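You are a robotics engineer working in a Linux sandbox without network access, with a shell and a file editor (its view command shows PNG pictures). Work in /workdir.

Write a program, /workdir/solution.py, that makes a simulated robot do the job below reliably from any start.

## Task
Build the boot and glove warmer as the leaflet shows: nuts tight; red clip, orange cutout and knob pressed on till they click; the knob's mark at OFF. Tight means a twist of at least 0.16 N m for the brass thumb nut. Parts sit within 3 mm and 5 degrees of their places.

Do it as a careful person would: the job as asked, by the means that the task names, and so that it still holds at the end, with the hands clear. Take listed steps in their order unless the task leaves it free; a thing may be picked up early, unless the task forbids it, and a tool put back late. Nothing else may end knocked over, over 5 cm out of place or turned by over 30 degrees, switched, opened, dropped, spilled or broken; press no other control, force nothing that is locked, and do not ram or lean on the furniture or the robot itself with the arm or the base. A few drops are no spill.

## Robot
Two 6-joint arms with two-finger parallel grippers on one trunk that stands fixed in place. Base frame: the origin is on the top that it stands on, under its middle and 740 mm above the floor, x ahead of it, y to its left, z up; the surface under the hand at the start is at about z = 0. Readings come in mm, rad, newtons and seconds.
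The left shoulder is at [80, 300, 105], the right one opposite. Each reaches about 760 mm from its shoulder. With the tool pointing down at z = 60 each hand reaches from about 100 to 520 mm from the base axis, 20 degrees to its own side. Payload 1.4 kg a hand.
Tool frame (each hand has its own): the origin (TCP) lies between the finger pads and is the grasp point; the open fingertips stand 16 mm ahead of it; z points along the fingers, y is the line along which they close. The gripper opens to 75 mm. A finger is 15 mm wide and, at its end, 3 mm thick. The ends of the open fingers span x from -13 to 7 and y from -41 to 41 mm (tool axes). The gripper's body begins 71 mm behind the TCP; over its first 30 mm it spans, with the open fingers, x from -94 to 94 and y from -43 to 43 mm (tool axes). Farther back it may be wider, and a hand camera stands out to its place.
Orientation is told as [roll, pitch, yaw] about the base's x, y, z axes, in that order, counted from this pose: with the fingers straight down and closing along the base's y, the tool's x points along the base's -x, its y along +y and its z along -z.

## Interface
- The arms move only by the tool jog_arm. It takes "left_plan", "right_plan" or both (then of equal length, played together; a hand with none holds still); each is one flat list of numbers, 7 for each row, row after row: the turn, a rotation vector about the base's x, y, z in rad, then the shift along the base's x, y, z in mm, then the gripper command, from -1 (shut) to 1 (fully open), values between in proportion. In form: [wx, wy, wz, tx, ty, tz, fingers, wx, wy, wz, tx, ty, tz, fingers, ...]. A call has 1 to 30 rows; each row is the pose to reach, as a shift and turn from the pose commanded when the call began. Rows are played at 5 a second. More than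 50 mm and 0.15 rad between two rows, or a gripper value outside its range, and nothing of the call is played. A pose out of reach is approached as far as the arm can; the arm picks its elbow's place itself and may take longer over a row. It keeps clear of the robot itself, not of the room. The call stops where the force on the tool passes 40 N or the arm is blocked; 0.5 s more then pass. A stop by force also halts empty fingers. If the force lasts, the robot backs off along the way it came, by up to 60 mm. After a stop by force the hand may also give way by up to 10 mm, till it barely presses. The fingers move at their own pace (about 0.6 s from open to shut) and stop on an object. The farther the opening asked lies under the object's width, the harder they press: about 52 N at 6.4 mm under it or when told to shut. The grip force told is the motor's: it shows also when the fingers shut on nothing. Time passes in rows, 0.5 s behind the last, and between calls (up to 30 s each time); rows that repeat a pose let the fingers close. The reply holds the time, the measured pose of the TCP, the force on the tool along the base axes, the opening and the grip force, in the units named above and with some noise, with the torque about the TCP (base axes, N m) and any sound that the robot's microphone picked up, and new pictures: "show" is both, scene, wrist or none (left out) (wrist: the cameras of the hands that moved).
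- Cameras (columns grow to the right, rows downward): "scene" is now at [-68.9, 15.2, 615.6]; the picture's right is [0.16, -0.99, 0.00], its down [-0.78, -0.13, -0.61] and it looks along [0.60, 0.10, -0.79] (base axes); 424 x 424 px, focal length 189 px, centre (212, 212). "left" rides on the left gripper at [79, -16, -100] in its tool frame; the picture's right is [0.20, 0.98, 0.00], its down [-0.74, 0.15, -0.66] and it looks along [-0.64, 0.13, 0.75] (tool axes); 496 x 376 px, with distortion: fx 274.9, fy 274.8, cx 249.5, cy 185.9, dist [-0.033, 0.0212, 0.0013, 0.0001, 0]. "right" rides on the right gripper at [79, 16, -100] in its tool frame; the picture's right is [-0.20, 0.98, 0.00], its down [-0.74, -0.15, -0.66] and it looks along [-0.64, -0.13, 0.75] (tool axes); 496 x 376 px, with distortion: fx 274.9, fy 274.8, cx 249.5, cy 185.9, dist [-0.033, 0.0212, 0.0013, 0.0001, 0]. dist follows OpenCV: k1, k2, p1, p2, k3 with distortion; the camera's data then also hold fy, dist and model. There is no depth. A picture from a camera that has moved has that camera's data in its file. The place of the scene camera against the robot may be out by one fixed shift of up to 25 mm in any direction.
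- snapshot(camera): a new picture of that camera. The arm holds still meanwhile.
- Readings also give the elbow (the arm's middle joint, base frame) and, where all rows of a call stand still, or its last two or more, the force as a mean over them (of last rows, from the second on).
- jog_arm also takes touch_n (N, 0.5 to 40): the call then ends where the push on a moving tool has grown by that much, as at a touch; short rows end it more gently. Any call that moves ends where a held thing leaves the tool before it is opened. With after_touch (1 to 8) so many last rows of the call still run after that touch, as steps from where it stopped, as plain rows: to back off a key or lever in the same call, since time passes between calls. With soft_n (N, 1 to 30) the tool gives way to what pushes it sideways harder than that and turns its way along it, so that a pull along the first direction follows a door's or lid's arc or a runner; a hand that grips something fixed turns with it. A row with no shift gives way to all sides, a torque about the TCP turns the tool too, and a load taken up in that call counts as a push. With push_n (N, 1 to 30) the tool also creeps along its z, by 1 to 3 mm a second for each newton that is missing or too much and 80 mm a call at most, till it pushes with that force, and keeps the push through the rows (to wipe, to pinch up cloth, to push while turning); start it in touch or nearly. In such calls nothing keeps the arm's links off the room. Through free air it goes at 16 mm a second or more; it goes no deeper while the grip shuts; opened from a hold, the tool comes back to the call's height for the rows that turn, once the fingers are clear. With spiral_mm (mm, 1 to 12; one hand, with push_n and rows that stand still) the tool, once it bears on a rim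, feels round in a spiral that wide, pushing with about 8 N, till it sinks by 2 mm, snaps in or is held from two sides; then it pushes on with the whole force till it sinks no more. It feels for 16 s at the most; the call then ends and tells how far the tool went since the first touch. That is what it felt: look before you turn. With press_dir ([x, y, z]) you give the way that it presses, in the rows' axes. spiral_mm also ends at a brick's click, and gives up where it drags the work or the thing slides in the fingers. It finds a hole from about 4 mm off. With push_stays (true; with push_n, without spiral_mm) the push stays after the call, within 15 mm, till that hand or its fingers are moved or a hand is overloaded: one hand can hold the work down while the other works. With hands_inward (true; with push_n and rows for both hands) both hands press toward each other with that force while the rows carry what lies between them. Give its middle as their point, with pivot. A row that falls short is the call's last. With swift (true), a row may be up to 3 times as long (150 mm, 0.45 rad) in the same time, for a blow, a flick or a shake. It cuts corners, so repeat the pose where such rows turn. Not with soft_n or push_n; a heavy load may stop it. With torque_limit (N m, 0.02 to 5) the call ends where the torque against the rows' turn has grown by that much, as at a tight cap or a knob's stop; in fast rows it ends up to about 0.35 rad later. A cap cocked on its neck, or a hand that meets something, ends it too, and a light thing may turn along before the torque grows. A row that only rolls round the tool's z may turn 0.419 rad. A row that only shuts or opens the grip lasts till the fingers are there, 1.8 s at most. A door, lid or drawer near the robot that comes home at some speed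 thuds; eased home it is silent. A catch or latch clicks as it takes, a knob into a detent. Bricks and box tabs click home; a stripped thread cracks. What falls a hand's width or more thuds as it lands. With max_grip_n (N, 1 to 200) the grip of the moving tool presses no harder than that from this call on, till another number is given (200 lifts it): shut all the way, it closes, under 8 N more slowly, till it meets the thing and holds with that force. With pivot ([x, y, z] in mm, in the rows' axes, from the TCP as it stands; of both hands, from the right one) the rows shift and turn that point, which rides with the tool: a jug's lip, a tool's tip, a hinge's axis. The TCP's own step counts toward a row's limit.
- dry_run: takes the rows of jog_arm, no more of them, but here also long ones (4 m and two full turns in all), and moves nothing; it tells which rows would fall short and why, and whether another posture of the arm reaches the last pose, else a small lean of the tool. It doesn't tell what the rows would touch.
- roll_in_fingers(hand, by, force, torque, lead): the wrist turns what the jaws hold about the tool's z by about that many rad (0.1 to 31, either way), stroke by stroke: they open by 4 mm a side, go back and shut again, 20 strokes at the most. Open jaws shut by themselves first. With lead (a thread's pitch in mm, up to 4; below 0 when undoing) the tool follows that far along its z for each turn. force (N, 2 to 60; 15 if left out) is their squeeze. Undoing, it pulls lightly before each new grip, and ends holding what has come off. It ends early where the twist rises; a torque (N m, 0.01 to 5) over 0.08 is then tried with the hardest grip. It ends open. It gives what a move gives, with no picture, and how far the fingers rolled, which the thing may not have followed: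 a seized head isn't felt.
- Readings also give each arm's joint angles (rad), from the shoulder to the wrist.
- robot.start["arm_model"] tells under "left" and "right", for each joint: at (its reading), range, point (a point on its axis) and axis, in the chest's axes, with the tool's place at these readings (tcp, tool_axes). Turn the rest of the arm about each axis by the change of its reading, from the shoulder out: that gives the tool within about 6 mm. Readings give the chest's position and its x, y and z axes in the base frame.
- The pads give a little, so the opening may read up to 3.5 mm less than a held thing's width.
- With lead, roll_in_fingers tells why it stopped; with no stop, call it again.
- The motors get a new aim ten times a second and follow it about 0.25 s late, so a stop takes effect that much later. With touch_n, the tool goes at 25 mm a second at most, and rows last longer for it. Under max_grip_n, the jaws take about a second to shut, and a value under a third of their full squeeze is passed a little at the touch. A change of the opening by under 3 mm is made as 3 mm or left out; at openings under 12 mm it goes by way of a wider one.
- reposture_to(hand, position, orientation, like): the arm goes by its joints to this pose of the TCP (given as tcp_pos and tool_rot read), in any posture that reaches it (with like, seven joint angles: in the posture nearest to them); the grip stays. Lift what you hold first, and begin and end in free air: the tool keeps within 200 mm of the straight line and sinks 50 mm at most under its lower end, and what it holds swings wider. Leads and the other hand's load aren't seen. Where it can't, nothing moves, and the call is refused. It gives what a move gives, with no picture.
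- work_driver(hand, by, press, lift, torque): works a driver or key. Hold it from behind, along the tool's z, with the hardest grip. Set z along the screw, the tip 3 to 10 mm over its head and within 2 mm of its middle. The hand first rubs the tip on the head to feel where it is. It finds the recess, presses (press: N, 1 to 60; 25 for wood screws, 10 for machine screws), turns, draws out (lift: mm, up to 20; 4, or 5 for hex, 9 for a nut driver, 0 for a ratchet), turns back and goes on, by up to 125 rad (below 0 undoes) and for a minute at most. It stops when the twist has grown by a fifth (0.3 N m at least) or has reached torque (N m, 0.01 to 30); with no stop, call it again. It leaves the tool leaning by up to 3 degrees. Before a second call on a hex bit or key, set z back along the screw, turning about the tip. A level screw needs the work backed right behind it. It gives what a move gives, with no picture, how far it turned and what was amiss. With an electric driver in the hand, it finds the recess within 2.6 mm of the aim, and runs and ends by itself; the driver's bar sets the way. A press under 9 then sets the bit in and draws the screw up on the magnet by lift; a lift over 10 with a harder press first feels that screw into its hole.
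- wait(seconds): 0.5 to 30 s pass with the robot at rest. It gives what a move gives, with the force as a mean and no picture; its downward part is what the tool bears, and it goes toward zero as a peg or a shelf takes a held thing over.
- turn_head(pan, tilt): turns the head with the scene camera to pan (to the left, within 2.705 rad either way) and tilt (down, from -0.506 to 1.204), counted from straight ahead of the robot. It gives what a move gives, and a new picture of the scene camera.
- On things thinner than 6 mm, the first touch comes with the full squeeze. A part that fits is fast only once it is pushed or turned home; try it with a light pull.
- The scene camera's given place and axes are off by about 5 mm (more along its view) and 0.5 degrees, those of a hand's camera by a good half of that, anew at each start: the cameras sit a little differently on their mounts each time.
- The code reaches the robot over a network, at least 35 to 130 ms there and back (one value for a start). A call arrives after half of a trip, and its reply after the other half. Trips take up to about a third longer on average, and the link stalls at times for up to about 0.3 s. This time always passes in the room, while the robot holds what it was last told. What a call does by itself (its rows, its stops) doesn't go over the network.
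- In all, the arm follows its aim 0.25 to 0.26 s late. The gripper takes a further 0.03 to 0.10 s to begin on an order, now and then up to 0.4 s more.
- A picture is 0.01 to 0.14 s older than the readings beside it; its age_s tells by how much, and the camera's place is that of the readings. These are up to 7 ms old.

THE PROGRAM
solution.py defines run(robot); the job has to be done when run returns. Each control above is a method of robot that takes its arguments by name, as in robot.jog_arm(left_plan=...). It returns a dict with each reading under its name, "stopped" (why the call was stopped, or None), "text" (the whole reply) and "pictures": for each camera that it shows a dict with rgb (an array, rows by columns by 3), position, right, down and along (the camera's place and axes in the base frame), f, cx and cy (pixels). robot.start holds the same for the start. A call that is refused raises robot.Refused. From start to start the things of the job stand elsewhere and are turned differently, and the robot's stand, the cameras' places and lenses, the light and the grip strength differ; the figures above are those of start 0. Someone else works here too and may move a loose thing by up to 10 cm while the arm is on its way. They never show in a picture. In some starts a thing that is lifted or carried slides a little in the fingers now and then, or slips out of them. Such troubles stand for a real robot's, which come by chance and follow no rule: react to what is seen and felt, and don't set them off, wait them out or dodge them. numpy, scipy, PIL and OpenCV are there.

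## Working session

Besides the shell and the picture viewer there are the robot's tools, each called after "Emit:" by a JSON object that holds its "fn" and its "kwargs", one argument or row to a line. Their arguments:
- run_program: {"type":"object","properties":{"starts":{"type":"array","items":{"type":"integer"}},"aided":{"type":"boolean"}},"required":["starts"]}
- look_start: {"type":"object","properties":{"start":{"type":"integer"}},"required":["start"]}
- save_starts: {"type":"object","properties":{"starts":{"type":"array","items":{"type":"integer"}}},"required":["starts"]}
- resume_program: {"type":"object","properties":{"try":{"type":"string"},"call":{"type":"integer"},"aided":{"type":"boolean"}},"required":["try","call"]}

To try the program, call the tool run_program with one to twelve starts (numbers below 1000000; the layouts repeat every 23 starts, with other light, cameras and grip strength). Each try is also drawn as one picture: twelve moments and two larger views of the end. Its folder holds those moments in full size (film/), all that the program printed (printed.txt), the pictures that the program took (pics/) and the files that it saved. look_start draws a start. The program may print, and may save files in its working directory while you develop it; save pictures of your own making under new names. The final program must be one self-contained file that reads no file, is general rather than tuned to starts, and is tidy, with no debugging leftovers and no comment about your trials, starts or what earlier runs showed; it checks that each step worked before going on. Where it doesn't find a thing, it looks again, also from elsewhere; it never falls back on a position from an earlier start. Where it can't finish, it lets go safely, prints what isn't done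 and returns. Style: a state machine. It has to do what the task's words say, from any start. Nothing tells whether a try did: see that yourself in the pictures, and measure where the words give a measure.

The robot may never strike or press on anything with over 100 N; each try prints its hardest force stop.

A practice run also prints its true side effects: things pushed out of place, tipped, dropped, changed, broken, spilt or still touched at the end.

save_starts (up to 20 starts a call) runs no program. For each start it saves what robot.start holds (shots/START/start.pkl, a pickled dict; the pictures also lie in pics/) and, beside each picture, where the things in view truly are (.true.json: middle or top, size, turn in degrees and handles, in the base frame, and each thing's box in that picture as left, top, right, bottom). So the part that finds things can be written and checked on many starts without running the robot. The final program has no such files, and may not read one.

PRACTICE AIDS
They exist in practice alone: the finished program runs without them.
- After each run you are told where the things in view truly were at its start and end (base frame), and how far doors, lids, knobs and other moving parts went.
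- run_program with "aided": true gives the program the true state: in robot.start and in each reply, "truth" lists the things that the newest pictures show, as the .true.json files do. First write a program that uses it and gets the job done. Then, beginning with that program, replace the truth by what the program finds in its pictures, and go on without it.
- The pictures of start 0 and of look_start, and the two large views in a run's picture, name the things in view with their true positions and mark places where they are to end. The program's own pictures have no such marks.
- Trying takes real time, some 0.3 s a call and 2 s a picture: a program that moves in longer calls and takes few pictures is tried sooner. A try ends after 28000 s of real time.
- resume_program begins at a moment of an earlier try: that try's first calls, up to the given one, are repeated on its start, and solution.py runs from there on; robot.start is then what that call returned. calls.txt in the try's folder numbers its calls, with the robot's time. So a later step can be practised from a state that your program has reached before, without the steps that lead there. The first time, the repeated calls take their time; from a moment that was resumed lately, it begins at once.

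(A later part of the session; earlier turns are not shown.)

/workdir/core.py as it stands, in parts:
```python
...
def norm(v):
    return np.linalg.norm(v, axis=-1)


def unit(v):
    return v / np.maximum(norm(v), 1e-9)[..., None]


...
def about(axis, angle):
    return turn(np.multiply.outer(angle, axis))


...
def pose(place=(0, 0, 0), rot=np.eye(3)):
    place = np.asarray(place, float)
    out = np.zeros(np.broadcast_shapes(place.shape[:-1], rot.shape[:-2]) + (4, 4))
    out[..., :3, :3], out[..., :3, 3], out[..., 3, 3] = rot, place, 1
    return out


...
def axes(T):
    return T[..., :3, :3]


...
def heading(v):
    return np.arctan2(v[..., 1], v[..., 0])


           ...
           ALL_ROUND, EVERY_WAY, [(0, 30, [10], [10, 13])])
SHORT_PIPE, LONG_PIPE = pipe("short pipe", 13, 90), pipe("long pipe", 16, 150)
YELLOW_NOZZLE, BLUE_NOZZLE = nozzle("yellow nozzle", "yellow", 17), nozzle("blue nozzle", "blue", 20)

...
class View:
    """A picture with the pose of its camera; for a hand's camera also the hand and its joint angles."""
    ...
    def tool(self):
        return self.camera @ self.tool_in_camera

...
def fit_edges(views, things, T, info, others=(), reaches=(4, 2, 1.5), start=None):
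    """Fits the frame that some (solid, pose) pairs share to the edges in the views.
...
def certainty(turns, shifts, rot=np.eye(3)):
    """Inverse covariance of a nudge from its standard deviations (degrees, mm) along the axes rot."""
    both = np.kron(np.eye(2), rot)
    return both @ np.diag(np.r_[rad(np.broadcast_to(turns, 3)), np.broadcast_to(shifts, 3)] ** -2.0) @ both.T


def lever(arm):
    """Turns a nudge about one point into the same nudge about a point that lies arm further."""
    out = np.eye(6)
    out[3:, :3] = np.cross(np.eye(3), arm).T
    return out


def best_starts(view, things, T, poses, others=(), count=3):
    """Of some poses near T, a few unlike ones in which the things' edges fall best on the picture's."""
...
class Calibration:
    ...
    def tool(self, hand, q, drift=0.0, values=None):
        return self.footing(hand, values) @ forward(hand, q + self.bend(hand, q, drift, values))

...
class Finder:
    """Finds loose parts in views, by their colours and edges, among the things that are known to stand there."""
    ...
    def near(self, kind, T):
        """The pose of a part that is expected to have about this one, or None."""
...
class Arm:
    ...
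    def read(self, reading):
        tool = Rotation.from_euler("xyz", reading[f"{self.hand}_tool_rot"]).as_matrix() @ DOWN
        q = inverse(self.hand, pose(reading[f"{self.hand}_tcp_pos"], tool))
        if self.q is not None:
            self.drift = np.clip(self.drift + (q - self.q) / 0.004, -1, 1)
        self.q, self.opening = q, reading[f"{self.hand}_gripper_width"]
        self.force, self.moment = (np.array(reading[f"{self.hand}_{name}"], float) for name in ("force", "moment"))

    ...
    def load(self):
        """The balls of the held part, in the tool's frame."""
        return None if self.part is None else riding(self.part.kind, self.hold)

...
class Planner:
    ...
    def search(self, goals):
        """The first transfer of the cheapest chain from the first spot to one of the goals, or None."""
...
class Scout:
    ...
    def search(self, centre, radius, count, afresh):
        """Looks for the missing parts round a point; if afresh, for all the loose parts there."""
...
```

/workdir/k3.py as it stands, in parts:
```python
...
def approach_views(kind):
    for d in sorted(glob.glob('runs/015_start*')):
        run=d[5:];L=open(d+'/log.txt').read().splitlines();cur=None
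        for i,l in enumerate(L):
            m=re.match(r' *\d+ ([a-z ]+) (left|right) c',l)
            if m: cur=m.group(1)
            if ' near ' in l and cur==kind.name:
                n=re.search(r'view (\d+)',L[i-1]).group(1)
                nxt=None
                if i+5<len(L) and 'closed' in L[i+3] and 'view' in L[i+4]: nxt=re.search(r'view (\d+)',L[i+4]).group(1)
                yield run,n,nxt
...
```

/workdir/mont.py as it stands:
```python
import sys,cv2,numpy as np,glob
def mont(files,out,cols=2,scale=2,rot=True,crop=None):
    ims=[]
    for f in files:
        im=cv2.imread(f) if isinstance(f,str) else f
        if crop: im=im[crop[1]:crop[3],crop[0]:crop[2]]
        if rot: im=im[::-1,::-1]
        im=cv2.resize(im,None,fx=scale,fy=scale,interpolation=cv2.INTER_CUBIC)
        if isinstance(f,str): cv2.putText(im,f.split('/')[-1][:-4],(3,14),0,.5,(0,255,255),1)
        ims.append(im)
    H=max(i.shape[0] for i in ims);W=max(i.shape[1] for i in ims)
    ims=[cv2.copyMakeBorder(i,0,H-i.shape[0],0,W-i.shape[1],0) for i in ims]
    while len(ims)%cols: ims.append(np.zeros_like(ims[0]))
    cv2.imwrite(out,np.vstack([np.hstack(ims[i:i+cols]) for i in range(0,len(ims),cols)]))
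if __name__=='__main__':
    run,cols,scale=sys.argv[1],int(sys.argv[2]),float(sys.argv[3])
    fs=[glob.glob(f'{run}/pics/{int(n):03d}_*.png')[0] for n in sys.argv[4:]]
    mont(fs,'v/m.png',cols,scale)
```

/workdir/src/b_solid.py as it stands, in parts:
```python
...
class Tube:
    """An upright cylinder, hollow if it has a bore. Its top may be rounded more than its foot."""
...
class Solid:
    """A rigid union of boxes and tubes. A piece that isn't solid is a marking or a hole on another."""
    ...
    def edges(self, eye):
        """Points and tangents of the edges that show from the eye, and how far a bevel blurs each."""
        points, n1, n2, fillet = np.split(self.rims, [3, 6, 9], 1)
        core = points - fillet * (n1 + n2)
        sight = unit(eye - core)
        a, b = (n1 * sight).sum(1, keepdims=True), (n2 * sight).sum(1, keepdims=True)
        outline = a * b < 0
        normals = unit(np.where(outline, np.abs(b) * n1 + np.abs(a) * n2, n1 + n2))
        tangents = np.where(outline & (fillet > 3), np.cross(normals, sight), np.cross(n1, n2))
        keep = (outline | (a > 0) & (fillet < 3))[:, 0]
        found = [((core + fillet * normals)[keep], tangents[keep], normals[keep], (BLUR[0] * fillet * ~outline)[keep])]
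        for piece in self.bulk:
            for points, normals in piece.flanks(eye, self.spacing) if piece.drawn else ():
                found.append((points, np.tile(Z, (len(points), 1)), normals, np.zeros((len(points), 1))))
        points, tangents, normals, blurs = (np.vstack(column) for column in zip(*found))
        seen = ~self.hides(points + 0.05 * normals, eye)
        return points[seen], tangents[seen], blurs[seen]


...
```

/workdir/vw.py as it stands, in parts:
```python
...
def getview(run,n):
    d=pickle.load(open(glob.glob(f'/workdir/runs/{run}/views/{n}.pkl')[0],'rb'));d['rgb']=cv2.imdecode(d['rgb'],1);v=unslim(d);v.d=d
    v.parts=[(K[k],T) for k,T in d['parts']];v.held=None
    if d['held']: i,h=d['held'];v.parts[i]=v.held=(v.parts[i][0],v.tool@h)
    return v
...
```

```bash
cd /workdir && cat > i1.py <<'E'
"""replay of in-hand inspections"""
from vw import *
import re
def cases(run):
    L=open(f'runs/{run}/log.txt').read().splitlines();n=None;first=False
    for l in L:
        m=re.search(r'\[view (\d+)\]',l)
        if m: n=m.group(1)
        if ' closed ' in l: first=True
        if '  hold ' in l: yield n,first,l;first=False
def fits(v,kind,hold,info,things):
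    outward=np.kron(np.eye(2),axes(v.tool));solid=[(kind.solid,HERE)]
    fitted=lambda s,i: fit_edges([v],solid,s,outward@i@outward.T,things)
    fit=fitted(v.tool@hold,info)
    across=unit(np.cross(Y,at(inv(v.tool_in_camera))))
    to_pads=lever(-at(hold));out=[fit]
    for angles,ct in (([0.],1),(np.arange(-40,41,2.5),4)):
        slides=pose(np.outer(np.arange(-16,16.1,0.8),across),about(Y,rad(np.array(angles)))[:,None])
        doubt=to_pads.T@certainty((1,ct,1),(3,1,3))@to_pads
        starts=best_starts(v,solid,fit.T,v.tool@slides.reshape(-1,4,4)@hold,things)
        out.append(max((fitted(s,doubt) for s in starts),key=lambda f:f.even,default=fit))
    return out
if __name__=='__main__':
  rec=[]
  for run in sys.argv[2:]:
    for n,first,l in cases(run):
        v=getview(run,n);kind,T=v.held
        if first: hold=v.d['held'][1];tp=lever(-at(hold));info=tp.T@certainty((1,2,1),(1,1,.8))@tp
        things=[(k.solid,U) for k,U in v.parts if U is not T]+[(CASE,v.d.get('case',HERE)),(BOARD,HERE)]
        r=[]
        for b in (0,.6):
            core.BLUR[0]=b;F=fits(v,kind,hold,info,things)
            r.append([(f.support,f.even,f.count,deg(gap(hold,inv(v.tool)@f.T))) for f in F])
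        rec.append((run,n,first,kind.name,r))
  pickle.dump(rec,open(sys.argv[1],'wb'))
E
(python3 i1.py /tmp/i1a.pkl 015_start0 015_start1 015_start2 015_start14 & python3 i1.py /tmp/i1b.pkl 015_start3 015_start4 015_start5 015_start17; wait)
cat > i2.py <<'E'
import pickle,numpy as np,collections
np.set_printoptions(precision=1,suppress=True,linewidth=200)
R=pickle.load(open('/tmp/i1a.pkl','rb'))+pickle.load(open('/tmp/i1b.pkl','rb'))
print(len(R))
K=collections.defaultdict(list)
for run,n,first,k,r in R:
    K[k].append([r[0][0][0],r[1][0][0],r[1][0][1],np.linalg.norm(r[0][0][3][:3]),np.linalg.norm(r[1][0][3][:3]),np.linalg.norm(r[0][0][3][3:]),np.linalg.norm(r[1][0][3][3:])])
    f,s,t=r[1];f0,s0,t0=r[0]
    if max(s[1],t[1])>f[1]+.06 or t0[0]>f0[0]+.1: print(run[9:],n,k[:8],'F' if first else ' ',f'old {f0[0]:.2f} {t0[0]:.2f} | {f[0]:.2f}/{f[1]:.2f} n{f[2]} shift {s[1]:.2f} {s[3][[1,3,5]]} rot {t[1]:.2f} {t[3][[1,3,5]]}')
for k,v in K.items(): print(k,len(v),np.median(v,0).round(2).tolist())
E
python3 i2.py
```

```text
553
0 78 orange c   old 0.62 0.69 | 0.65/0.64 n84 shift 0.68 [ 1.1 -1.1  2.4] rot 0.71 [ 2.9 -1.   2. ]
0 178 red clip F old 0.64 0.86 | 0.67/0.67 n27 shift 0.71 [-0.3 -2.9  2.2] rot 0.88 [ 9.3 -0.1 -1.2]
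0 180 red clip   old 0.50 0.84 | 0.55/0.56 n26 shift 0.69 [-0.2 -3.   2.4] rot 0.87 [ 9.3 -0.3 -0.9]
0 183 red clip   old 0.60 0.79 | 0.63/0.64 n27 shift 0.66 [ 0.3 15.1  7.8] rot 0.83 [ 9.2 -0.3 -1.1]
0 197 red clip   old 0.58 0.84 | 0.59/0.60 n26 shift 0.74 [-0.2 -3.   2.6] rot 0.87 [ 9.5 -0.1 -0.9]
0 200 red clip   old 0.56 0.72 | 0.58/0.59 n28 shift 0.59 [-0.2 -1.7  0.9] rot 0.78 [ 9.5 -0.1 -1.1]
0 216 red clip   old 0.52 0.84 | 0.54/0.56 n29 shift 0.67 [ 0.  -3.2  2.8] rot 0.87 [10.  -0.3 -0.6]
0 251 red clip F old 0.61 0.86 | 0.63/0.64 n28 shift 0.72 [-0.2 -1.4  1.4] rot 0.88 [10.9  1.3 -1.3]
0 253 red clip   old 0.72 0.89 | 0.75/0.76 n28 shift 0.80 [-0.3 -1.5  1.5] rot 0.88 [10.1  0.9 -0.9]
0 256 red clip   old 0.67 0.87 | 0.70/0.71 n26 shift 0.74 [-0.3 -1.4  0.9] rot 0.87 [10.3  1.2 -1.7]
0 258 red clip   old 0.72 0.88 | 0.73/0.74 n26 shift 0.75 [-0.2 -1.4  0.5] rot 0.90 [10.2  1.2 -2.2]
0 275 red clip   old 0.69 0.87 | 0.71/0.72 n26 shift 0.73 [-0.1 -1.3  0.3] rot 0.90 [10.7  1.4 -2.4]
0 278 red clip   old 0.71 0.86 | 0.71/0.71 n26 shift 0.74 [-0.2 -1.5  0.4] rot 0.87 [10.5  1.2 -2.4]
0 280 red clip   old 0.71 0.86 | 0.73/0.73 n26 shift 0.74 [-0.2 -1.4  0.2] rot 0.88 [11.3  1.6 -2.9]
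0 295 red clip   old 0.79 0.83 | 0.78/0.78 n26 shift 0.79 [-0.2 -1.5  0.1] rot 0.86 [11.8  1.8 -3.3]
0 308 red clip   old 0.74 0.84 | 0.76/0.76 n27 shift 0.81 [-0.2 -1.2  1.4] rot 0.85 [11.6  0.6  0.2]
0 311 red clip   old 0.67 0.77 | 0.68/0.68 n27 shift 0.71 [-0.1 -1.   1.1] rot 0.78 [11.8  1.  -0.3]
0 328 red clip   old 0.72 0.82 | 0.74/0.75 n27 shift 0.80 [ 0.1 -1.   1.3] rot 0.83 [14.   1.7 -0.9]
0 344 red clip   old 0.62 0.84 | 0.64/0.65 n27 shift 0.71 [ 0.1 -1.2  1.5] rot 0.83 [16.8  2.1 -1.2]
0 347 red clip   old 0.72 0.83 | 0.78/0.79 n27 shift 0.84 [ 0.1 -1.   1.3] rot 0.82 [16.8  2.3 -1.4]
0 373 red clip F old 0.64 0.81 | 0.62/0.60 n25 shift 0.68 [-0.2 -1.6  1.1] rot 0.84 [ 9.4  1.4 -2.4]
0 375 red clip   old 0.62 0.85 | 0.65/0.64 n26 shift 0.70 [-0.2 -1.6  1.2] rot 0.90 [ 9.4  1.5 -2.6]
0 386 red clip F old 0.68 0.83 | 0.70/0.69 n26 shift 0.71 [-0.2 -1.6  0.5] rot 0.83 [ 9.7  1.7 -3.3]
0 388 red clip   old 0.69 0.87 | 0.70/0.70 n26 shift 0.73 [-0.3 -1.8  0.9] rot 0.92 [10.2  1.6 -3.2]
0 399 red clip F old 0.71 0.83 | 0.73/0.70 n26 shift 0.73 [-0.2 -2.   0.6] rot 0.86 [ 9.3  1.1 -3. ]
0 401 red clip   old 0.70 0.85 | 0.71/0.70 n26 shift 0.73 [-0.2 -2.   0.6] rot 0.91 [10.7  1.7 -3.8]
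0 412 red clip F old 0.62 0.83 | 0.66/0.64 n25 shift 0.67 [-0.2 -1.5  0.8] rot 0.86 [ 9.   1.4 -2.4]
0 414 red clip   old 0.65 0.89 | 0.66/0.66 n26 shift 0.72 [-0.2 -1.6  1.1] rot 0.91 [10.7  2.  -3.1]
0 425 red clip F old 0.74 0.89 | 0.76/0.74 n26 shift 0.77 [-0.2 -1.6  0.6] rot 0.93 [ 9.8  1.6 -3.2]
0 427 red clip   old 0.69 0.88 | 0.72/0.72 n26 shift 0.73 [-0.1 -1.5  0.4] rot 0.90 [10.   1.7 -3.4]
0 438 red clip F old 0.62 0.81 | 0.64/0.64 n26 shift 0.64 [-0.1 -0.9 -0.1] rot 0.82 [ 9.7  2.  -3.2]
0 440 red clip   old 0.66 0.87 | 0.67/0.67 n27 shift 0.70 [-0.1 -1.3  0.8] rot 0.92 [10.   2.  -3.2]
0 453 red clip F old 0.67 0.87 | 0.70/0.70 n27 shift 0.73 [-0.1 -1.8  0.5] rot 0.89 [ 9.9  1.5 -3.3]
0 455 red clip   old 0.71 0.88 | 0.72/0.72 n26 shift 0.75 [-0.3 -1.7  0.5] rot 0.93 [10.1  1.6 -3.5]
0 466 red clip F old 0.65 0.85 | 0.67/0.66 n27 shift 0.70 [-0.1 -1.9  0.8] rot 0.89 [10.2  1.4 -3. ]
0 468 red clip   old 0.67 0.86 | 0.68/0.68 n26 shift 0.72 [-0.1 -1.9  0.9] rot 0.91 [10.2  1.4 -3.1]
0 479 red clip F old 0.64 0.85 | 0.67/0.67 n26 shift 0.69 [-0.1 -1.4  0.6] rot 0.87 [10.   1.8 -3.1]
0 481 red clip   old 0.64 0.87 | 0.65/0.65 n27 shift 0.68 [-0.1 -1.5  0.8] rot 0.91 [10.   1.8 -3.1]
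0 492 red clip F old 0.64 0.84 | 0.67/0.66 n26 shift 0.69 [-0.1 -1.2  0.7] rot 0.87 [10.   2.  -3.1]
0 494 red clip   old 0.63 0.86 | 0.65/0.65 n27 shift 0.69 [-0.1 -1.3  0.8] rot 0.90 [10.2  2.  -3.1]
0 505 red clip F old 0.73 0.86 | 0.74/0.73 n26 shift 0.75 [-0.1 -1.6  0.5] rot 0.87 [ 9.9  1.6 -3.2]
0 507 red clip   old 0.75 0.87 | 0.75/0.75 n26 shift 0.77 [-0.2 -1.6  0.4] rot 0.91 [10.6  2.  -3.8]
0 518 red clip F old 0.66 0.85 | 0.68/0.67 n27 shift 0.76 [-0.2 -3.1  1. ] rot 0.89 [10.9  0.5 -3.2]
0 520 red clip   old 0.54 0.86 | 0.56/0.57 n27 shift 0.65 [-0.1 -3.1  0.9] rot 0.90 [10.8  0.5 -3.2]
0 531 red clip F old 0.70 0.89 | 0.73/0.71 n25 shift 0.73 [-0.2 -1.1  0.7] rot 0.86 [ 8.9  1.8 -2.6]
0 533 red clip   old 0.70 0.91 | 0.71/0.70 n25 shift 0.72 [-0.2 -1.1  0.7] rot 0.93 [ 9.2  1.9 -2.8]
0 544 red clip F old 0.70 0.78 | 0.71/0.71 n26 shift 0.77 [-0.2 -2.7  0.8] rot 0.78 [14.6  2.6 -5.4]
0 546 red clip   old 0.62 0.86 | 0.64/0.65 n27 shift 0.70 [-0.1 -2.8  0.9] rot 0.88 [10.3  0.6 -3.1]
0 549 red clip   old 0.58 0.74 | 0.60/0.60 n25 shift 0.66 [ 0.5 12.3 11.1] rot 0.75 [10.4  0.7 -3.1]
0 564 red clip   old 0.63 0.87 | 0.64/0.65 n27 shift 0.75 [-0.1 -2.9  1. ] rot 0.89 [10.7  0.6 -3. ]
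0 567 red clip   old 0.59 0.84 | 0.59/0.59 n25 shift 0.70 [-0.  -2.7  0.9] rot 0.84 [10.7  0.8 -3.2]
0 581 red clip   old 0.59 0.83 | 0.58/0.58 n27 shift 0.72 [-0.  -3.   1.4] rot 0.84 [11.   0.6 -2.8]
0 584 red clip   old 0.54 0.82 | 0.54/0.55 n27 shift 0.73 [-0.1  5.1  3.6] rot 0.83 [11.9  1.  -3.2]
0 599 red clip   old 0.52 0.91 | 0.53/0.55 n25 shift 0.63 [ 0.1 -2.9  1.2] rot 0.94 [12.   1.2 -3.5]
0 610 red clip F old 0.69 0.86 | 0.70/0.68 n25 shift 0.74 [-0.2 -2.5  0.9] rot 0.90 [ 9.4  0.5 -2.7]
0 612 red clip   old 0.69 0.88 | 0.70/0.69 n25 shift 0.74 [-0.2 -2.4  0.8] rot 0.91 [10.   0.9 -3.1]
0 623 red clip F old 0.69 0.84 | 0.71/0.70 n25 shift 0.73 [-0.1 -2.7  0.3] rot 0.88 [10.6  0.9 -3.8]
0 625 red clip   old 0.66 0.86 | 0.68/0.68 n25 shift 0.72 [-0.1 -2.7  0.5] rot 0.90 [10.7  0.9 -3.7]
0 638 red clip F old 0.57 0.84 | 0.50/0.51 n28 shift 0.74 [-0.2 -2.8 -0.6] rot 0.89 [ 9.9  0.4 -4.5]
0 640 red clip   old 0.70 0.86 | 0.57/0.58 n27 shift 0.73 [-0.2 -2.7 -0.7] rot 0.90 [ 9.7  0.4 -4.5]
0 651 red clip F old 0.75 0.85 | 0.78/0.77 n26 shift 0.80 [-0.2 -2.2  0.4] rot 0.89 [10.4  1.3 -3.7]
0 653 red clip   old 0.68 0.72 | 0.69/0.69 n26 shift 0.77 [-0.2 -1.9  0.2] rot 0.75 [10.3  0.8 -3.1]
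0 656 red clip   old 0.65 0.83 | 0.68/0.69 n26 shift 0.73 [-0.1 -2.3  0.6] rot 0.83 [10.6  1.1 -3.5]
0 669 red clip   old 0.69 0.82 | 0.69/0.69 n26 shift 0.74 [ 0.  -2.4  0.6] rot 0.83 [10.7  1.1 -3.5]
0 672 red clip   old 0.61 0.80 | 0.61/0.61 n26 shift 0.66 [ 0.  -2.4  0.5] rot 0.82 [10.7  1.1 -3.6]
0 686 red clip   old 0.69 0.88 | 0.69/0.69 n26 shift 0.74 [ 0.  -2.5  0.5] rot 0.92 [12.   1.6 -4.3]
1 183 red clip F old 0.71 0.83 | 0.72/0.72 n27 shift 0.80 [-0.4 -2.5  2.7] rot 0.83 [ 9.6 -0.5  0.6]
1 185 red clip   old 0.66 0.79 | 0.69/0.69 n27 shift 0.67 [-0.2 -1.7  1.8] rot 0.79 [10.3 -0.3  0.5]
1 188 red clip   old 0.64 0.82 | 0.68/0.69 n27 shift 0.79 [-0.4 -2.6  2.7] rot 0.80 [11.  -0.1  0.2]
1 306 thumb nu F old 0.71 0.78 | 0.73/0.72 n54 shift 0.79 [-0.3 -1.6  2.1] rot 0.79 [-0.5 -1.6  2.1]
1 662 short pi F old 0.65 0.72 | 0.68/0.68 n54 shift 0.77 [ 0.1  0.3 -0.9] rot 0.76 [ 0.2  0.4 -0.9]
1 797 short pi   old 0.61 0.73 | 0.68/0.64 n62 shift 0.73 [0.3 1.4 0.9] rot 0.72 [0.4 1.4 1. ]
1 963 blue noz F old 0.74 0.84 | 0.74/0.72 n55 shift 0.82 [-0.5  0.6 -3.8] rot 0.83 [-1.7  0.3 -3.7]
1 965 blue noz   old 0.58 0.82 | 0.58/0.61 n54 shift 0.75 [-0.9  0.2 -3.2] rot 0.82 [-4.1 -0.6 -2.9]
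1 968 blue noz   old 0.46 0.69 | 0.46/0.49 n54 shift 0.66 [-0.4  0.1 -3. ] rot 0.68 [-3.9 -0.7 -2.7]
1 990 blue noz   old 0.56 0.75 | 0.56/0.58 n56 shift 0.72 [-0.7 -0.2 -2.9] rot 0.74 [-0.6 -0.3 -2.6]
1 993 blue noz   old 0.64 0.72 | 0.64/0.64 n55 shift 0.69 [-0.6 -0.1 -3.3] rot 0.72 [ 3.6  1.5 -4.3]
2 172 heater   old 0.84 0.89 | 0.88/0.86 n76 shift 0.85 [ 0.6  0.2 -0.8] rot 0.92 [ 1.5  0.5 -1. ]
2 191 red clip F old 0.65 0.84 | 0.70/0.71 n28 shift 0.80 [-0.3 -2.7  2.3] rot 0.88 [ 7.2  0.2 -1.5]
2 193 red clip   old 0.60 0.83 | 0.67/0.67 n28 shift 0.78 [-0.3 -2.7  2.3] rot 0.88 [ 7.   0.1 -1.3]
2 196 red clip   old 0.73 0.83 | 0.75/0.74 n30 shift 0.74 [-0.1 -0.2 -0.7] rot 0.84 [ 9.3  0.8 -2.2]
2 198 red clip   old 0.63 0.87 | 0.65/0.65 n27 shift 0.77 [ 0.  -2.2  1.7] rot 0.89 [ 9.9  0.8 -2.2]
2 222 dust fil F old 0.75 0.86 | 0.87/0.89 n67 shift 0.90 [ 0.   0.6 -3.6] rot 0.93 [-1.5  0.1 -3.2]
2 227 dust fil   old 0.77 0.87 | 0.88/0.89 n67 shift 0.90 [-0.2 -0.  -1.3] rot 0.90 [-0.4 -0.1 -1.4]
2 252 charcoal   old 0.81 0.87 | 0.82/0.80 n73 shift 0.81 [ 0.2 -0.4 -0.3] rot 0.87 [ 3.3 -0.6  1.3]
2 296 knob F old 0.72 0.79 | 0.74/0.74 n54 shift 0.82 [-0.5 -2.6  2.2] rot 0.82 [-0.9 -2.7  2.2]
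2 298 knob   old 0.74 0.79 | 0.76/0.77 n54 shift 0.83 [-0.3 -2.2  1.7] rot 0.83 [-0.5 -2.3  1.7]
2 301 knob   old 0.74 0.80 | 0.76/0.76 n55 shift 0.83 [-0.5 -2.4  1.7] rot 0.83 [-1.  -2.5  1.7]
2 324 thumb nu   old 0.67 0.70 | 0.68/0.65 n67 shift 0.69 [-0.6 -1.1  1. ] rot 0.72 [-0.9 -1.4  1.4]
2 363 thumb nu   old 0.64 0.74 | 0.65/0.62 n54 shift 0.68 [ 1.5 -3.6  2.1] rot 0.68 [ 6.5  1.  -3.3]
2 602 thumb nu   old 0.44 0.55 | 0.45/0.45 n58 shift 0.53 [-0.1 -0.2  2.8] rot 0.53 [-5.9 -2.8  3.7]
2 605 thumb nu   old 0.47 0.54 | 0.47/0.46 n54 shift 0.53 [ 0.  -0.5  3.3] rot 0.53 [-7.5 -2.7  3.1]
2 966 thumb nu F old 0.43 0.51 | 0.43/0.44 n110 shift 0.50 [-0.3 -0.8  3.5] rot 0.52 [-4.7  0.1  3.6]
2 968 thumb nu   old 0.44 0.52 | 0.45/0.45 n108 shift 0.47 [0.2 0.2 2.4] rot 0.53 [22.8 -2.5 -1.5]
2 984 thumb nu   old 0.47 0.59 | 0.51/0.50 n63 shift 0.60 [ 0.1 -4.2  3.4] rot 0.60 [ 3.4 -6.4  9.3]
2 987 thumb nu   old 0.51 0.60 | 0.55/0.55 n63 shift 0.64 [-0.3 -3.9  4.5] rot 0.62 [-1.7 -4.1  4.4]
14 103 orange c   old 0.67 0.86 | 0.67/0.66 n33 shift 0.67 [ 0.5 -1.7  1.9] rot 0.85 [ 6.9 -0.4  2. ]
3 93 orange c   old 0.68 0.80 | 0.68/0.66 n31 shift 0.65 [ 0.2 -0.2  0.8] rot 0.80 [7.1 0.4 2.3]
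3 128 orange c   old 0.63 0.81 | 0.63/0.59 n69 shift 0.71 [-0.8 -0.9 -0.6] rot 0.81 [-6.3 -0.5 -3.1]
3 148 orange c   old 0.29 0.89 | 0.29/0.28 n74 shift 0.60 [-0.1 -7.4 -5.3] rot 0.88 [-15.1  -8.    1.7]
3 221 heater   old 0.85 0.88 | 0.85/0.80 n82 shift 0.85 [ 1.9 -0.6  0.8] rot 0.86 [ 2.5 -0.4  1. ]
3 240 red clip F old 0.45 0.83 | 0.47/0.44 n24 shift 0.61 [ 0.1 -2.9  2.3] rot 0.86 [ 8.  -0.1 -1.2]
3 242 red clip   old 0.48 0.72 | 0.49/0.49 n26 shift 0.56 [ 0.6 -1.9  0.7] rot 0.78 [ 5.8 -0.5 -0.8]
3 245 red clip   old 0.48 0.86 | 0.49/0.48 n22 shift 0.66 [ -0.  -10.   -6.1] rot 0.88 [ 7.2 -0.2 -1. ]
3 267 dust fil F old 0.44 0.97 | 0.44/0.46 n88 shift 0.97 [ 0.2 -1.2 -2. ] rot 0.97 [ 0.3 -1.2 -2.1]
3 269 dust fil   old 0.44 0.97 | 0.46/0.47 n89 shift 0.98 [ 0.4 -1.2 -2. ] rot 0.98 [ 0.6 -1.2 -2.1]
3 297 dust fil F old 0.52 0.84 | 0.58/0.54 n69 shift 0.65 [ 0.  -3.  -1.1] rot 0.87 [-10.5  -6.    0.5]
3 299 dust fil   old 0.57 0.80 | 0.63/0.57 n67 shift 0.66 [-0.  -3.2 -0.5] rot 0.84 [-10.2  -5.9   0.6]
3 340 charcoal   old 0.71 0.82 | 0.73/0.72 n74 shift 0.76 [-0.3 -0.9  1.2] rot 0.86 [ 3.3 -0.6  2.7]
3 376 deck   old 0.33 0.35 | 0.35/0.32 n298 shift 0.41 [-0.2  1.6  1.3] rot 0.34 [1.9 3.3 1.9]
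3 379 deck   old 0.38 0.49 | 0.38/0.36 n300 shift 0.46 [0.  1.5 2.2] rot 0.46 [0.  1.6 2.1]
3 1147 short pi   old 0.72 0.67 | 0.71/0.67 n60 shift 0.68 [ 0.5  1.  -0.6] rot 0.73 [-1.1 -0.1 -0.9]
3 1189 short pi   old 0.80 0.82 | 0.83/0.81 n71 shift 0.89 [-0.2  0.5 -2. ] rot 0.89 [-0.3  0.5 -2. ]
3 1271 long pip   old 0.59 0.73 | 0.59/0.44 n103 shift 0.68 [1.5 5.3 0.3] rot 0.68 [1.9 5.8 0.1]
3 1274 long pip   old 0.58 0.69 | 0.59/0.46 n102 shift 0.63 [1.6 5.3 0.2] rot 0.65 [ 2.   5.9 -0. ]
3 1384 blue noz F old 0.70 0.74 | 0.70/0.71 n41 shift 0.78 [-0.3 -0.1 -1.8] rot 0.77 [-1.7 -0.6 -1.5]
4 93 orange c F old 0.49 0.81 | 0.49/0.55 n83 shift 0.80 [-0.3  1.6  2.8] rot 0.81 [-2.   1.   3.7]
4 95 orange c   old 0.49 0.81 | 0.49/0.52 n82 shift 0.80 [-0.2  1.3  3.2] rot 0.80 [-1.2  1.   3.7]
4 184 red clip F old 0.63 0.85 | 0.65/0.66 n28 shift 0.79 [-0.4 -4.1  2.4] rot 0.87 [-3.7 -4.7  2.6]
4 186 red clip   old 0.61 0.85 | 0.64/0.62 n28 shift 0.83 [-0.3 -4.2  2.6] rot 0.87 [11.1 -1.7  0.2]
4 189 red clip   old 0.63 0.80 | 0.67/0.66 n27 shift 0.77 [-0.2 -3.6  1.9] rot 0.82 [11.8 -0.9 -0.7]
4 191 red clip   old 0.66 0.81 | 0.72/0.71 n26 shift 0.79 [-0.2 -3.3  1.5] rot 0.83 [10.1 -1.3 -0.5]
4 241 charcoal   old 0.77 0.86 | 0.79/0.77 n75 shift 0.76 [ 0.2 -0.2 -0.6] rot 0.83 [4.2 0.1 0.6]
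4 286 knob   old 0.70 0.77 | 0.72/0.74 n55 shift 0.80 [-0.2 -1.9  2. ] rot 0.80 [-0.4 -1.9  2. ]
4 561 thumb nu F old 0.36 0.65 | 0.35/0.29 n69 shift 0.58 [ 1.  -4.7  2.4] rot 0.56 [ 4.9 -1.3 -1.6]
4 564 thumb nu   old 0.38 0.66 | 0.39/0.30 n69 shift 0.62 [ 0.9 -5.3  3.5] rot 0.60 [ 1.6 -4.4  2.4]
4 579 thumb nu   old 0.47 0.64 | 0.47/0.49 n63 shift 0.65 [ 0.  -2.8  6.3] rot 0.66 [-8.6 -2.5  2.4]
4 582 thumb nu   old 0.45 0.65 | 0.48/0.49 n63 shift 0.62 [ 0.  -1.1  2.7] rot 0.67 [-8.2 -2.5  2.4]
5 78 orange c F old 0.71 0.83 | 0.71/0.69 n66 shift 0.70 [-0.1  0.5 -0.3] rot 0.83 [-6.8 -1.1 -0.3]
5 167 red clip F old 0.64 0.89 | 0.54/0.56 n29 shift 0.67 [-0.1 -1.7  2.6] rot 0.88 [-11.1  -2.8   2.7]
5 169 red clip   old 0.59 0.83 | 0.66/0.67 n27 shift 0.66 [-0.  -1.2  1.9] rot 0.84 [ 7.7  0.7 -0. ]
5 172 red clip   old 0.47 0.83 | 0.59/0.60 n27 shift 0.67 [-0.2 -1.   1.8] rot 0.84 [7.9 0.4 0.4]
5 174 red clip   old 0.58 0.83 | 0.64/0.64 n28 shift 0.66 [-0.1 -1.2  1.9] rot 0.86 [7.8 0.5 0.3]
5 277 knob F old 0.57 0.64 | 0.58/0.58 n55 shift 0.63 [-0.  -1.8  2.3] rot 0.68 [ 6.1  0.5 -0.1]
5 282 knob   old 0.72 0.80 | 0.74/0.76 n54 shift 0.80 [-0.3 -1.6  2.3] rot 0.83 [-0.8 -1.9  2.5]
5 284 knob   old 0.71 0.78 | 0.73/0.75 n54 shift 0.82 [-0.3 -1.5  2.2] rot 0.82 [-0.5 -1.6  2.3]
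5 307 thumb nu F old 0.58 0.66 | 0.59/0.59 n62 shift 0.69 [-0.  -1.9  2.4] rot 0.68 [ 1.  -1.6  2.3]
5 309 thumb nu   old 0.60 0.73 | 0.63/0.62 n57 shift 0.68 [ 0.6 -2.1  2.7] rot 0.73 [ 4.3 -1.   2.3]
5 746 short pi   old 0.65 0.69 | 0.65/0.62 n67 shift 0.69 [-1.  -1.1 -0.8] rot 0.70 [-1.2 -1.1 -1. ]
5 1061 blue noz   old 0.66 0.75 | 0.66/0.68 n54 shift 0.66 [-0.4 -0.2 -1.3] rot 0.76 [-7.  -1.9 -0.8]
17 79 orange c F old 0.78 0.87 | 0.78/0.78 n68 shift 0.73 [-0.6 -0.5  1.1] rot 0.87 [-5.6 -0.8 -0.4]
17 159 red clip   old 0.68 0.87 | 0.73/0.73 n26 shift 0.79 [-0.4 -1.4  2.3] rot 0.87 [10.8  1.1 -0.3]
17 164 red clip   old 0.73 0.90 | 0.77/0.78 n26 shift 0.83 [-0.5 -1.4  2. ] rot 0.91 [10.5  1.1 -0.4]
17 226 charcoal F old 0.84 0.95 | 0.88/0.92 n78 shift 0.92 [ 1.  -0.6 -0.8] rot 0.95 [16.7  7.   9.5]
17 314 thumb nu F old 0.46 0.57 | 0.48/0.47 n64 shift 0.58 [ 0.1 -1.7  3.4] rot 0.58 [ 0.9 -1.6  3.6]
17 320 thumb nu   old 0.53 0.66 | 0.54/0.54 n65 shift 0.59 [ 0.7 -1.9  3.6] rot 0.68 [6.  0.3 2.2]
17 910 short pi F old 0.23 0.85 | 0.24/0.23 n88 shift 0.94 [0.3 6.2 1.8] rot 0.94 [0.3 6.2 1.8]
17 913 short pi   old 0.25 0.92 | 0.27/0.26 n95 shift 0.92 [0.4 6.3 1.8] rot 0.92 [0.4 6.4 1.8]
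17 936 short pi   old 0.75 0.75 | 0.69/0.62 n57 shift 0.66 [-0.5  0.5 -1.7] rot 0.69 [-0.8  0.  -0.5]
17 1047 yellow n F old 0.56 0.89 | 0.56/0.54 n46 shift 0.87 [ 0.1 -0.7 -2.4] rot 0.90 [ 1.9 -0.6 -1.9]
17 1049 yellow n   old 0.69 0.85 | 0.69/0.68 n47 shift 0.85 [-0.  -0.7 -2.3] rot 0.85 [ 0.2 -0.7 -2.2]
17 1052 yellow n   old 0.50 0.80 | 0.50/0.50 n47 shift 0.81 [ 0.1 -0.8 -2.4] rot 0.80 [ 0.3 -0.7 -2.3]
17 1106 blue noz   old 0.70 0.80 | 0.70/0.70 n57 shift 0.73 [-0.7  1.  -1.8] rot 0.81 [-5.8 -0.1 -1.6]
17 1134 blue noz   old 0.69 0.80 | 0.69/0.70 n55 shift 0.72 [-0.7  0.3 -1.9] rot 0.80 [-6.  -0.8 -1.8]
orange cutout 56 [0.8, 0.8, 0.79, 0.98, 1.0, 0.89, 0.95]
fan wheel 21 [0.59, 0.59, 0.6, 0.36, 0.36, 0.86, 0.86]
heater 21 [0.85, 0.89, 0.89, 0.77, 1.01, 0.91, 0.91]
red clip 90 [0.66, 0.68, 0.68, 1.35, 0.94, 1.37, 1.33]
dust filter 26 [0.8, 0.87, 0.87, 1.22, 1.06, 0.86, 0.86]
charcoal filter 22 [0.87, 0.88, 0.91, 0.88, 0.72, 0.82, 0.79]
deck 18 [0.7, 0.7, 0.67, 0.19, 0.19, 0.61, 0.61]
knob 19 [0.72, 0.74, 0.76, 0.73, 0.7, 1.14, 1.11]
thumb nut 46 [0.65, 0.67, 0.65, 0.81, 0.91, 1.0, 0.98]
short pipe 117 [0.74, 0.75, 0.72, 0.75, 0.66, 1.04, 1.09]
long pipe 42 [0.76, 0.78, 0.73, 0.44, 0.44, 1.12, 1.04]
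yellow nozzle 37 [0.85, 0.85, 0.84, 0.55, 0.55, 0.58, 0.58]
blue nozzle 38 [0.76, 0.76, 0.76, 1.43, 1.43, 1.24, 1.24]
```

```bash
cd /workdir && python3 vw.py 015_start0 178 251 015_start1 183 015_start3 240 h=28 size=400 cols=4 raw=1
```

```text
(no output)
```

View /workdir/v/m.png

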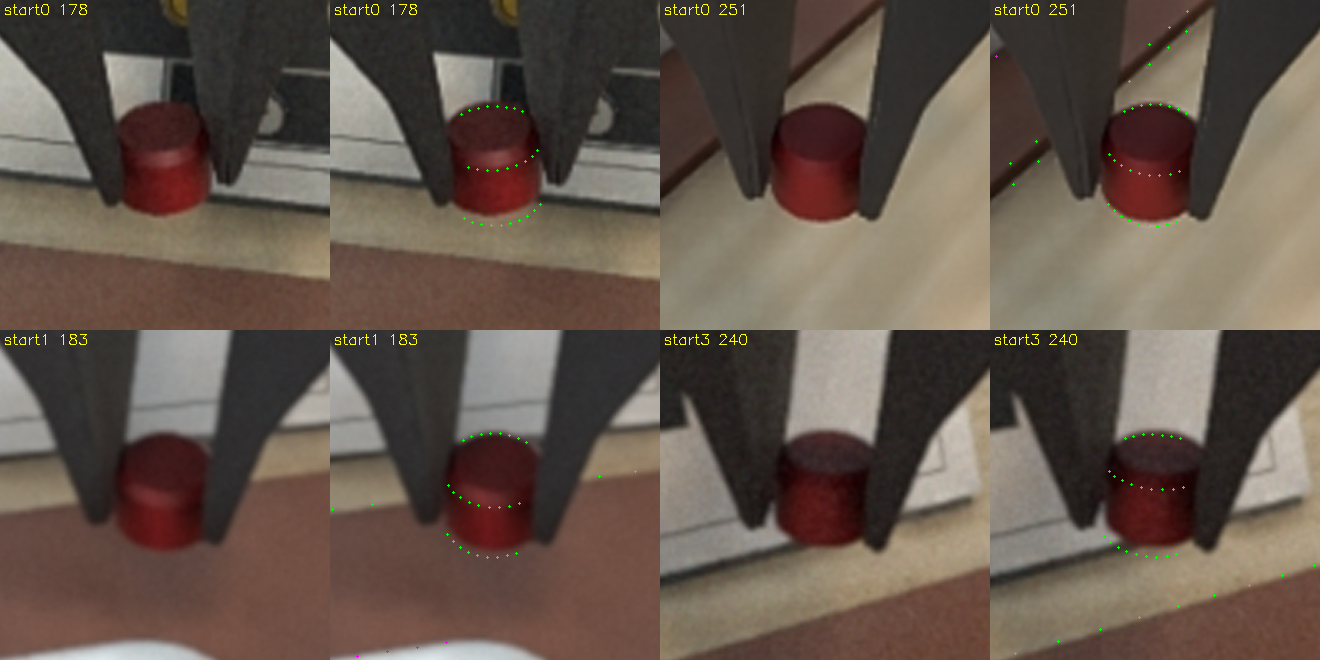

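```bash
cd /workdir && cat > i3.py <<'E'
"""fit lathe profiles to recorded views"""
from i1 import *
from k3 import approach_views
class Lathe:
    def __init__(s,prof,extra=(),spacing=1.5):
        P=np.array(prof,float);d=np.diff(P,axis=0);N=np.vstack([[0,-1],unit(np.c_[d[:,1],-d[:,0]]),[0,1]]);s.P,s.N=P,N;s.spacing=spacing
        rows=[]
        for k,(r,z) in enumerate(P):
            c=4*max(3,int(np.pi/2*r/spacing));rd=about(Z,(np.arange(c)+.5)*2*np.pi/c)@X
            rows.append(np.c_[r*rd+z*Z,N[k,0]*rd+N[k,1]*Z,N[k+1,0]*rd+N[k+1,1]*Z])
        s.R=np.vstack(rows)
    def hides(s,p,e,sl=0): return np.zeros(len(p),bool)
    def edges(s,eye):
        p,n1,n2=np.split(s.R,[3,6],1);sight=unit(eye-p);a,b=(n1*sight).sum(1),(n2*sight).sum(1);keep=(a>0)|(b>0)
        pts=[p[keep]];tg=[unit(np.cross(n1,n2))[keep]]
        for (r0,z0),(r1,z1) in zip(s.P,s.P[1:]):
            if z1-z0>3:
                c=round((z1-z0)/s.spacing);t=(np.arange(c)+.5)/c;sl=(r1-r0)/(z1-z0);cs=(r0+sl*(eye[2]-z0))/norm(eye[:2])
                if abs(cs)<1:
                  for side in(-1,1):
                    n=about(Z,heading(eye)+side*np.arccos(cs))@X
                    pts.append(np.outer(r0+(r1-r0)*t,n)+np.outer(z0+(z1-z0)*t,Z));tg.append(np.tile(unit(sl*n+Z),(c,1)))
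        p=np.vstack(pts);return p,np.vstack(tg),np.zeros((len(p),1))
def samples(kind,most=3):
    out=[]
    for d in sorted(glob.glob('runs/015_start*')):
        run=d[5:];c=0
        for n,first,l in cases(run):
            if not first: continue
            v=getview(run,n)
            if v.held[0] is kind and c<most: out.append((v,v.held[1],'h'));c+=1
    seen={}
    for run,n,nxt in approach_views(kind):
        if seen.setdefault(run,0)>=most: continue
        seen[run]+=1
        v=getview(run,n);T=min([(k,T) for k,T in v.parts if k is kind],key=lambda i:norm(at(i[1])-at(v.tool)))[1]
        oth=[(k.solid,U) for k,U in v.parts if U is not T]
        T=Finder([v],oth+[(BOARD,HERE)],BARE,np.random.default_rng(0)).near(kind,T)
        if T is not None: out.append((v,T,'g'))
    for v,_,_ in out: v.__class__=V2
    return out
class V2(View):
    @cached_property
    def slopes(self): return View.slopes.fget.__wrapped__(self)
core.dbg=lambda *a:None
def score(S,solid,full=False):
    r=[]
    for v,T,w in S:
        f=fit_edges([v],[(solid,HERE)],T,certainty(1,(1.5,1.5,1.5) if w=='h' else (2,2,.3)),(),(3,2,1.5))
        r.append(np.r_[f.support,f.count,np.degrees(norm(gap(T,f.T)[:3])),gap(T,f.T)[3:]@axes(v.tool),w=='h'])
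    r=np.array(r)
    return r if full else r[:,0].mean()
def tune(S,make,x,steps):
    x=np.array(x,float);best=score(S,make(*x))
    for sc in (1,1,.5):
        for k in range(len(x)):
            for sg in (1,-1):
                while steps[k]:
                    y=x.copy();y[k]+=sg*sc*steps[k];s=score(S,make(*y))
                    if s<=best: break
                    x,best=y,s
    return x,best
if __name__=='__main__':
  for name,x0,st in [e for e in (('CLIP',(8,12,1.5,1.5),(.2,.4,.4,.4)),('CUTOUT',(8,30,1.5,1.5),(.2,.4,.4,.4)),('KNOB',(13.8,19,1,1),(.2,.4,.4,.4)),('YELLOW_NOZZLE',(17,52,7,14),(.2,1,1,1)),('BLUE_NOZZLE',(20,52,8,16),(.2,1,1,1))) if e[0] in sys.argv]:
    kind=getattr(core,name);S=samples(kind,2)
    mk=lambda r,h,dr,dz:Lathe([(r,0),(r,h-dz),(r-dr,h)],spacing=kind.solid.spacing)
    r=score(S,kind.solid,1);print(name,len(S),'old',r[r[:,-1]==1].mean(0),r[r[:,-1]==0].mean(0))
    x,b=tune(S,mk,x0,st);r=score(S,mk(*x),1);print(x,r[r[:,-1]==1].mean(0),r[r[:,-1]==0].mean(0),flush=True)
E
(python3 i3.py CLIP CUTOUT KNOB > /tmp/a.txt 2>&1 & python3 i3.py YELLOW_NOZZLE BLUE_NOZZLE > /tmp/b.txt 2>&1; wait); cat /tmp/a.txt /tmp/b.txt
```

```text
CLIP 15 old [ 0.65 26.5   0.17 -0.91  0.31  0.35  1.  ] [ 0.78 61.29  0.51 -0.11 -0.    0.11  0.  ]
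[ 7.9 12.   1.5  1.5] [ 0.73 39.62  0.28 -1.05 -0.13 -0.16  1.  ] [ 0.76 82.29  0.42 -0.76 -0.01  0.21  0.  ]
CUTOUT 29 old [ 0.75 66.73  0.53  0.14  0.09  0.21  1.  ] [  0.75 103.64   0.68  -0.09  -0.01   0.03   0.  ]
[ 8.1 29.2  1.5  1.5] [ 0.81 54.4   0.76 -0.32  0.12  0.12  1.  ] [ 0.79 95.5   0.93 -0.45  0.    0.06  0.  ]
KNOB 13 old [ 0.74 55.5   0.42 -1.21  0.01  1.1   1.  ] [ 0.82 88.14  0.61 -0.15 -0.01  0.08  0.  ]
[13.9 19.   1.4  1.8] [ 0.78 63.5   0.93 -1.18 -0.02  0.19  1.  ] [  0.79 108.86   0.52  -0.74  -0.01   0.07   0.  ]
YELLOW_NOZZLE 24 old [ 0.81 46.17  0.21 -0.26  0.01 -0.28  1.  ] [ 0.82 65.17  0.21  0.01  0.   -0.06  0.  ]
[17.3 50.5  6.5 16. ] [ 0.61 75.58  1.08 -1.19  0.04  0.34  1.  ] [  0.66 104.5    1.09  -0.78   0.01   0.28   0.  ]
BLUE_NOZZLE 24 old [ 0.78 53.67  0.68 -0.   -0.25 -1.09  1.  ] [ 0.76 69.83  0.24  0.09 -0.   -0.26  0.  ]
[20. 50.  9. 16.] [ 0.56 84.33  1.17 -0.66 -0.16 -0.22  1.  ] [  0.61 113.5    1.06  -0.31   0.04   0.21   0.  ]
```

```bash
cd /workdir && cat > i4.py <<'E'
from i3 import *
core.BLUR[0]=0
import inspect as I
src=I.getsource(Solid.edges).replace('n1 + n2))\n        tang','W[0] * n1 + n2))\n        tang')
W=[0.];import textwrap;exec(textwrap.dedent(src));Solid.edges=edges
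M={'CLIP':(lambda r,h,f,d:Solid(Tube(r,(0,h),'red',fillet=f,dome=d),Tube(3,(-.02,0),solid=False),spacing=1.5),(8,12,.5,1.5)),
'CUTOUT':(lambda r,h,f,d:Solid(Tube(r,(0,h),'red',fillet=f,dome=d),Tube(r+.02,(1,9),solid=False),spacing=1.5),(8,30,.5,1.5)),
'KNOB':(lambda r,h,f,d:Solid(Tube(r,(0,h),'red',fillet=f,dome=d),Tube(3,(-.02,0),solid=False),spacing=2),(13.8,19,.5,1.)),
'NUT':(lambda r,h,f,d:Solid(Tube(r,(5,h),'brass',bore=4.2,fillet=f,dome=d),Tube(10,(0,5),'brass',bore=4.2),spacing=2),(14.8,16,.5,.5)),
'SHORT_PIPE':(lambda r,h,f,d:Solid(Tube(r,(0,h),'white',bore=10,fillet=f,dome=d),spacing=3),(13,90,1,1)),
'LONG_PIPE':(lambda r,h,f,d:Solid(Tube(r,(0,h),'white',bore=13,fillet=f,dome=d),spacing=3),(16,150,1,1))}
if __name__=='__main__':
  for name in sys.argv[1:]:
    kind=getattr(core,name);S=samples(kind,2);mk,x0=M[name];W[0]=1
    r=score(S,kind.solid,1);print(name,len(S),'old',r[r[:,-1]==1].mean(0),r[r[:,-1]==0].mean(0))
    for w in (0,1):
        W[0]=w
        x,b=tune(S,mk,x0,(.2,.4,.4,.4));r=score(S,mk(*x),1);print(' ',w,x,r[r[:,-1]==1].mean(0),r[r[:,-1]==0].mean(0),flush=True)
E
(python3 i4.py CLIP CUTOUT KNOB > /tmp/a.txt 2>&1 & python3 i4.py NUT SHORT_PIPE LONG_PIPE > /tmp/b.txt 2>&1; wait); cat /tmp/a.txt /tmp/b.txt
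```

```text
CLIP 15 old [ 0.6  27.12  0.4  -0.55  0.24  0.06  1.  ] [ 0.71 61.29  0.8   0.36 -0.03 -0.06  0.  ]
  0 [ 7.8 12.   0.9  1.5] [ 0.8  30.12  0.44 -0.67  0.11 -0.08  1.  ] [ 0.75 59.29  0.16 -0.03 -0.02 -0.01  0.  ]
  1 [ 7.8 11.6  0.5  1.5] [ 0.81 12.5   0.06 -0.79  0.   -0.36  1.  ] [ 0.87 34.71  0.1  -0.25 -0.03  0.05  0.  ]
CUTOUT 29 old [ 0.75 66.73  0.51  0.12  0.09  0.26  1.  ] [  0.74 103.5    0.51  -0.05   0.     0.04   0.  ]
  0 [ 8.  30.2  1.9  1.9] [ 0.79 83.    0.81  0.31  0.12 -0.07  1.  ] [  0.8  125.43   0.7    0.28  -0.02   0.02   0.  ]
  1 [ 8.  29.8  0.5  1.5] [ 0.75 66.67  0.57  0.23  0.11  0.07  1.  ] [  0.74 103.5    0.5   -0.03   0.     0.03   0.  ]
KNOB 13 old [ 0.72 55.5   0.45 -1.2   0.02  1.08  1.  ] [ 0.81 88.29  0.6  -0.19 -0.01  0.09  0.  ]
  0 [13.7 19.4  1.1  1.6] [ 0.79 47.33  0.72 -0.49 -0.01  0.21  1.  ] [ 0.81 74.29  0.33 -0.12 -0.01 -0.01  0.  ]
  1 [13.8 18.   0.9  0.2] [ 0.79 42.33  0.38 -0.55  0.03 -0.16  1.  ] [ 0.87 74.29  0.17 -0.34 -0.    0.02  0.  ]
NUT 24 old [ 0.64 63.33  0.66 -0.69 -0.06  0.06  1.  ] [ 0.65 91.92  0.44 -0.1  -0.05  0.07  0.  ]
  0 [14.5 16.4  0.3  0.9] [ 0.69 67.    0.46 -0.35  0.08 -0.11  1.  ] [ 0.69 92.    0.61  0.19 -0.02 -0.    0.  ]
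  1 [14.8 15.6 -0.3  0.1] [ 0.71 38.33  0.4  -0.87  0.02 -0.26  1.  ] [ 0.7  51.25  0.29 -0.47 -0.11  0.18  0.  ]
SHORT_PIPE 24 old [ 0.68 71.67  0.95 -0.11  0.02 -0.81  1.  ] [  0.78 112.33   0.05   0.01   0.    -0.07   0.  ]
  0 [13.2 89.6  0.8  1. ] [ 0.69 70.08  0.97 -0.51  0.1  -0.43  1.  ] [  0.8  112.42   0.22  -0.33   0.09   0.12   0.  ]
  1 [13.2 89.8  0.2  1. ] [ 0.75 59.42  0.76 -0.71  0.11  0.11  1.  ] [ 0.85 95.33  0.15 -0.49  0.11  0.12  0.  ]
LONG_PIPE 24 old [  0.76 110.25   0.61  -0.24   0.06  -0.39   1.  ] [  0.77 157.     0.09   0.18  -0.03  -0.21   0.  ]
  0 [ 16.1 149.8  -0.2   1.2] [  0.78 105.42   0.45  -0.47   0.04  -0.41   1.  ] [  0.79 146.42   0.21  -0.12   0.02   0.02   0.  ]
  1 [ 16.1 149.8  -0.    3. ] [ 0.82 93.83  0.55 -0.62  0.09 -0.52  1.  ] [  0.84 130.08   0.16  -0.12   0.03   0.03   0.  ]
```

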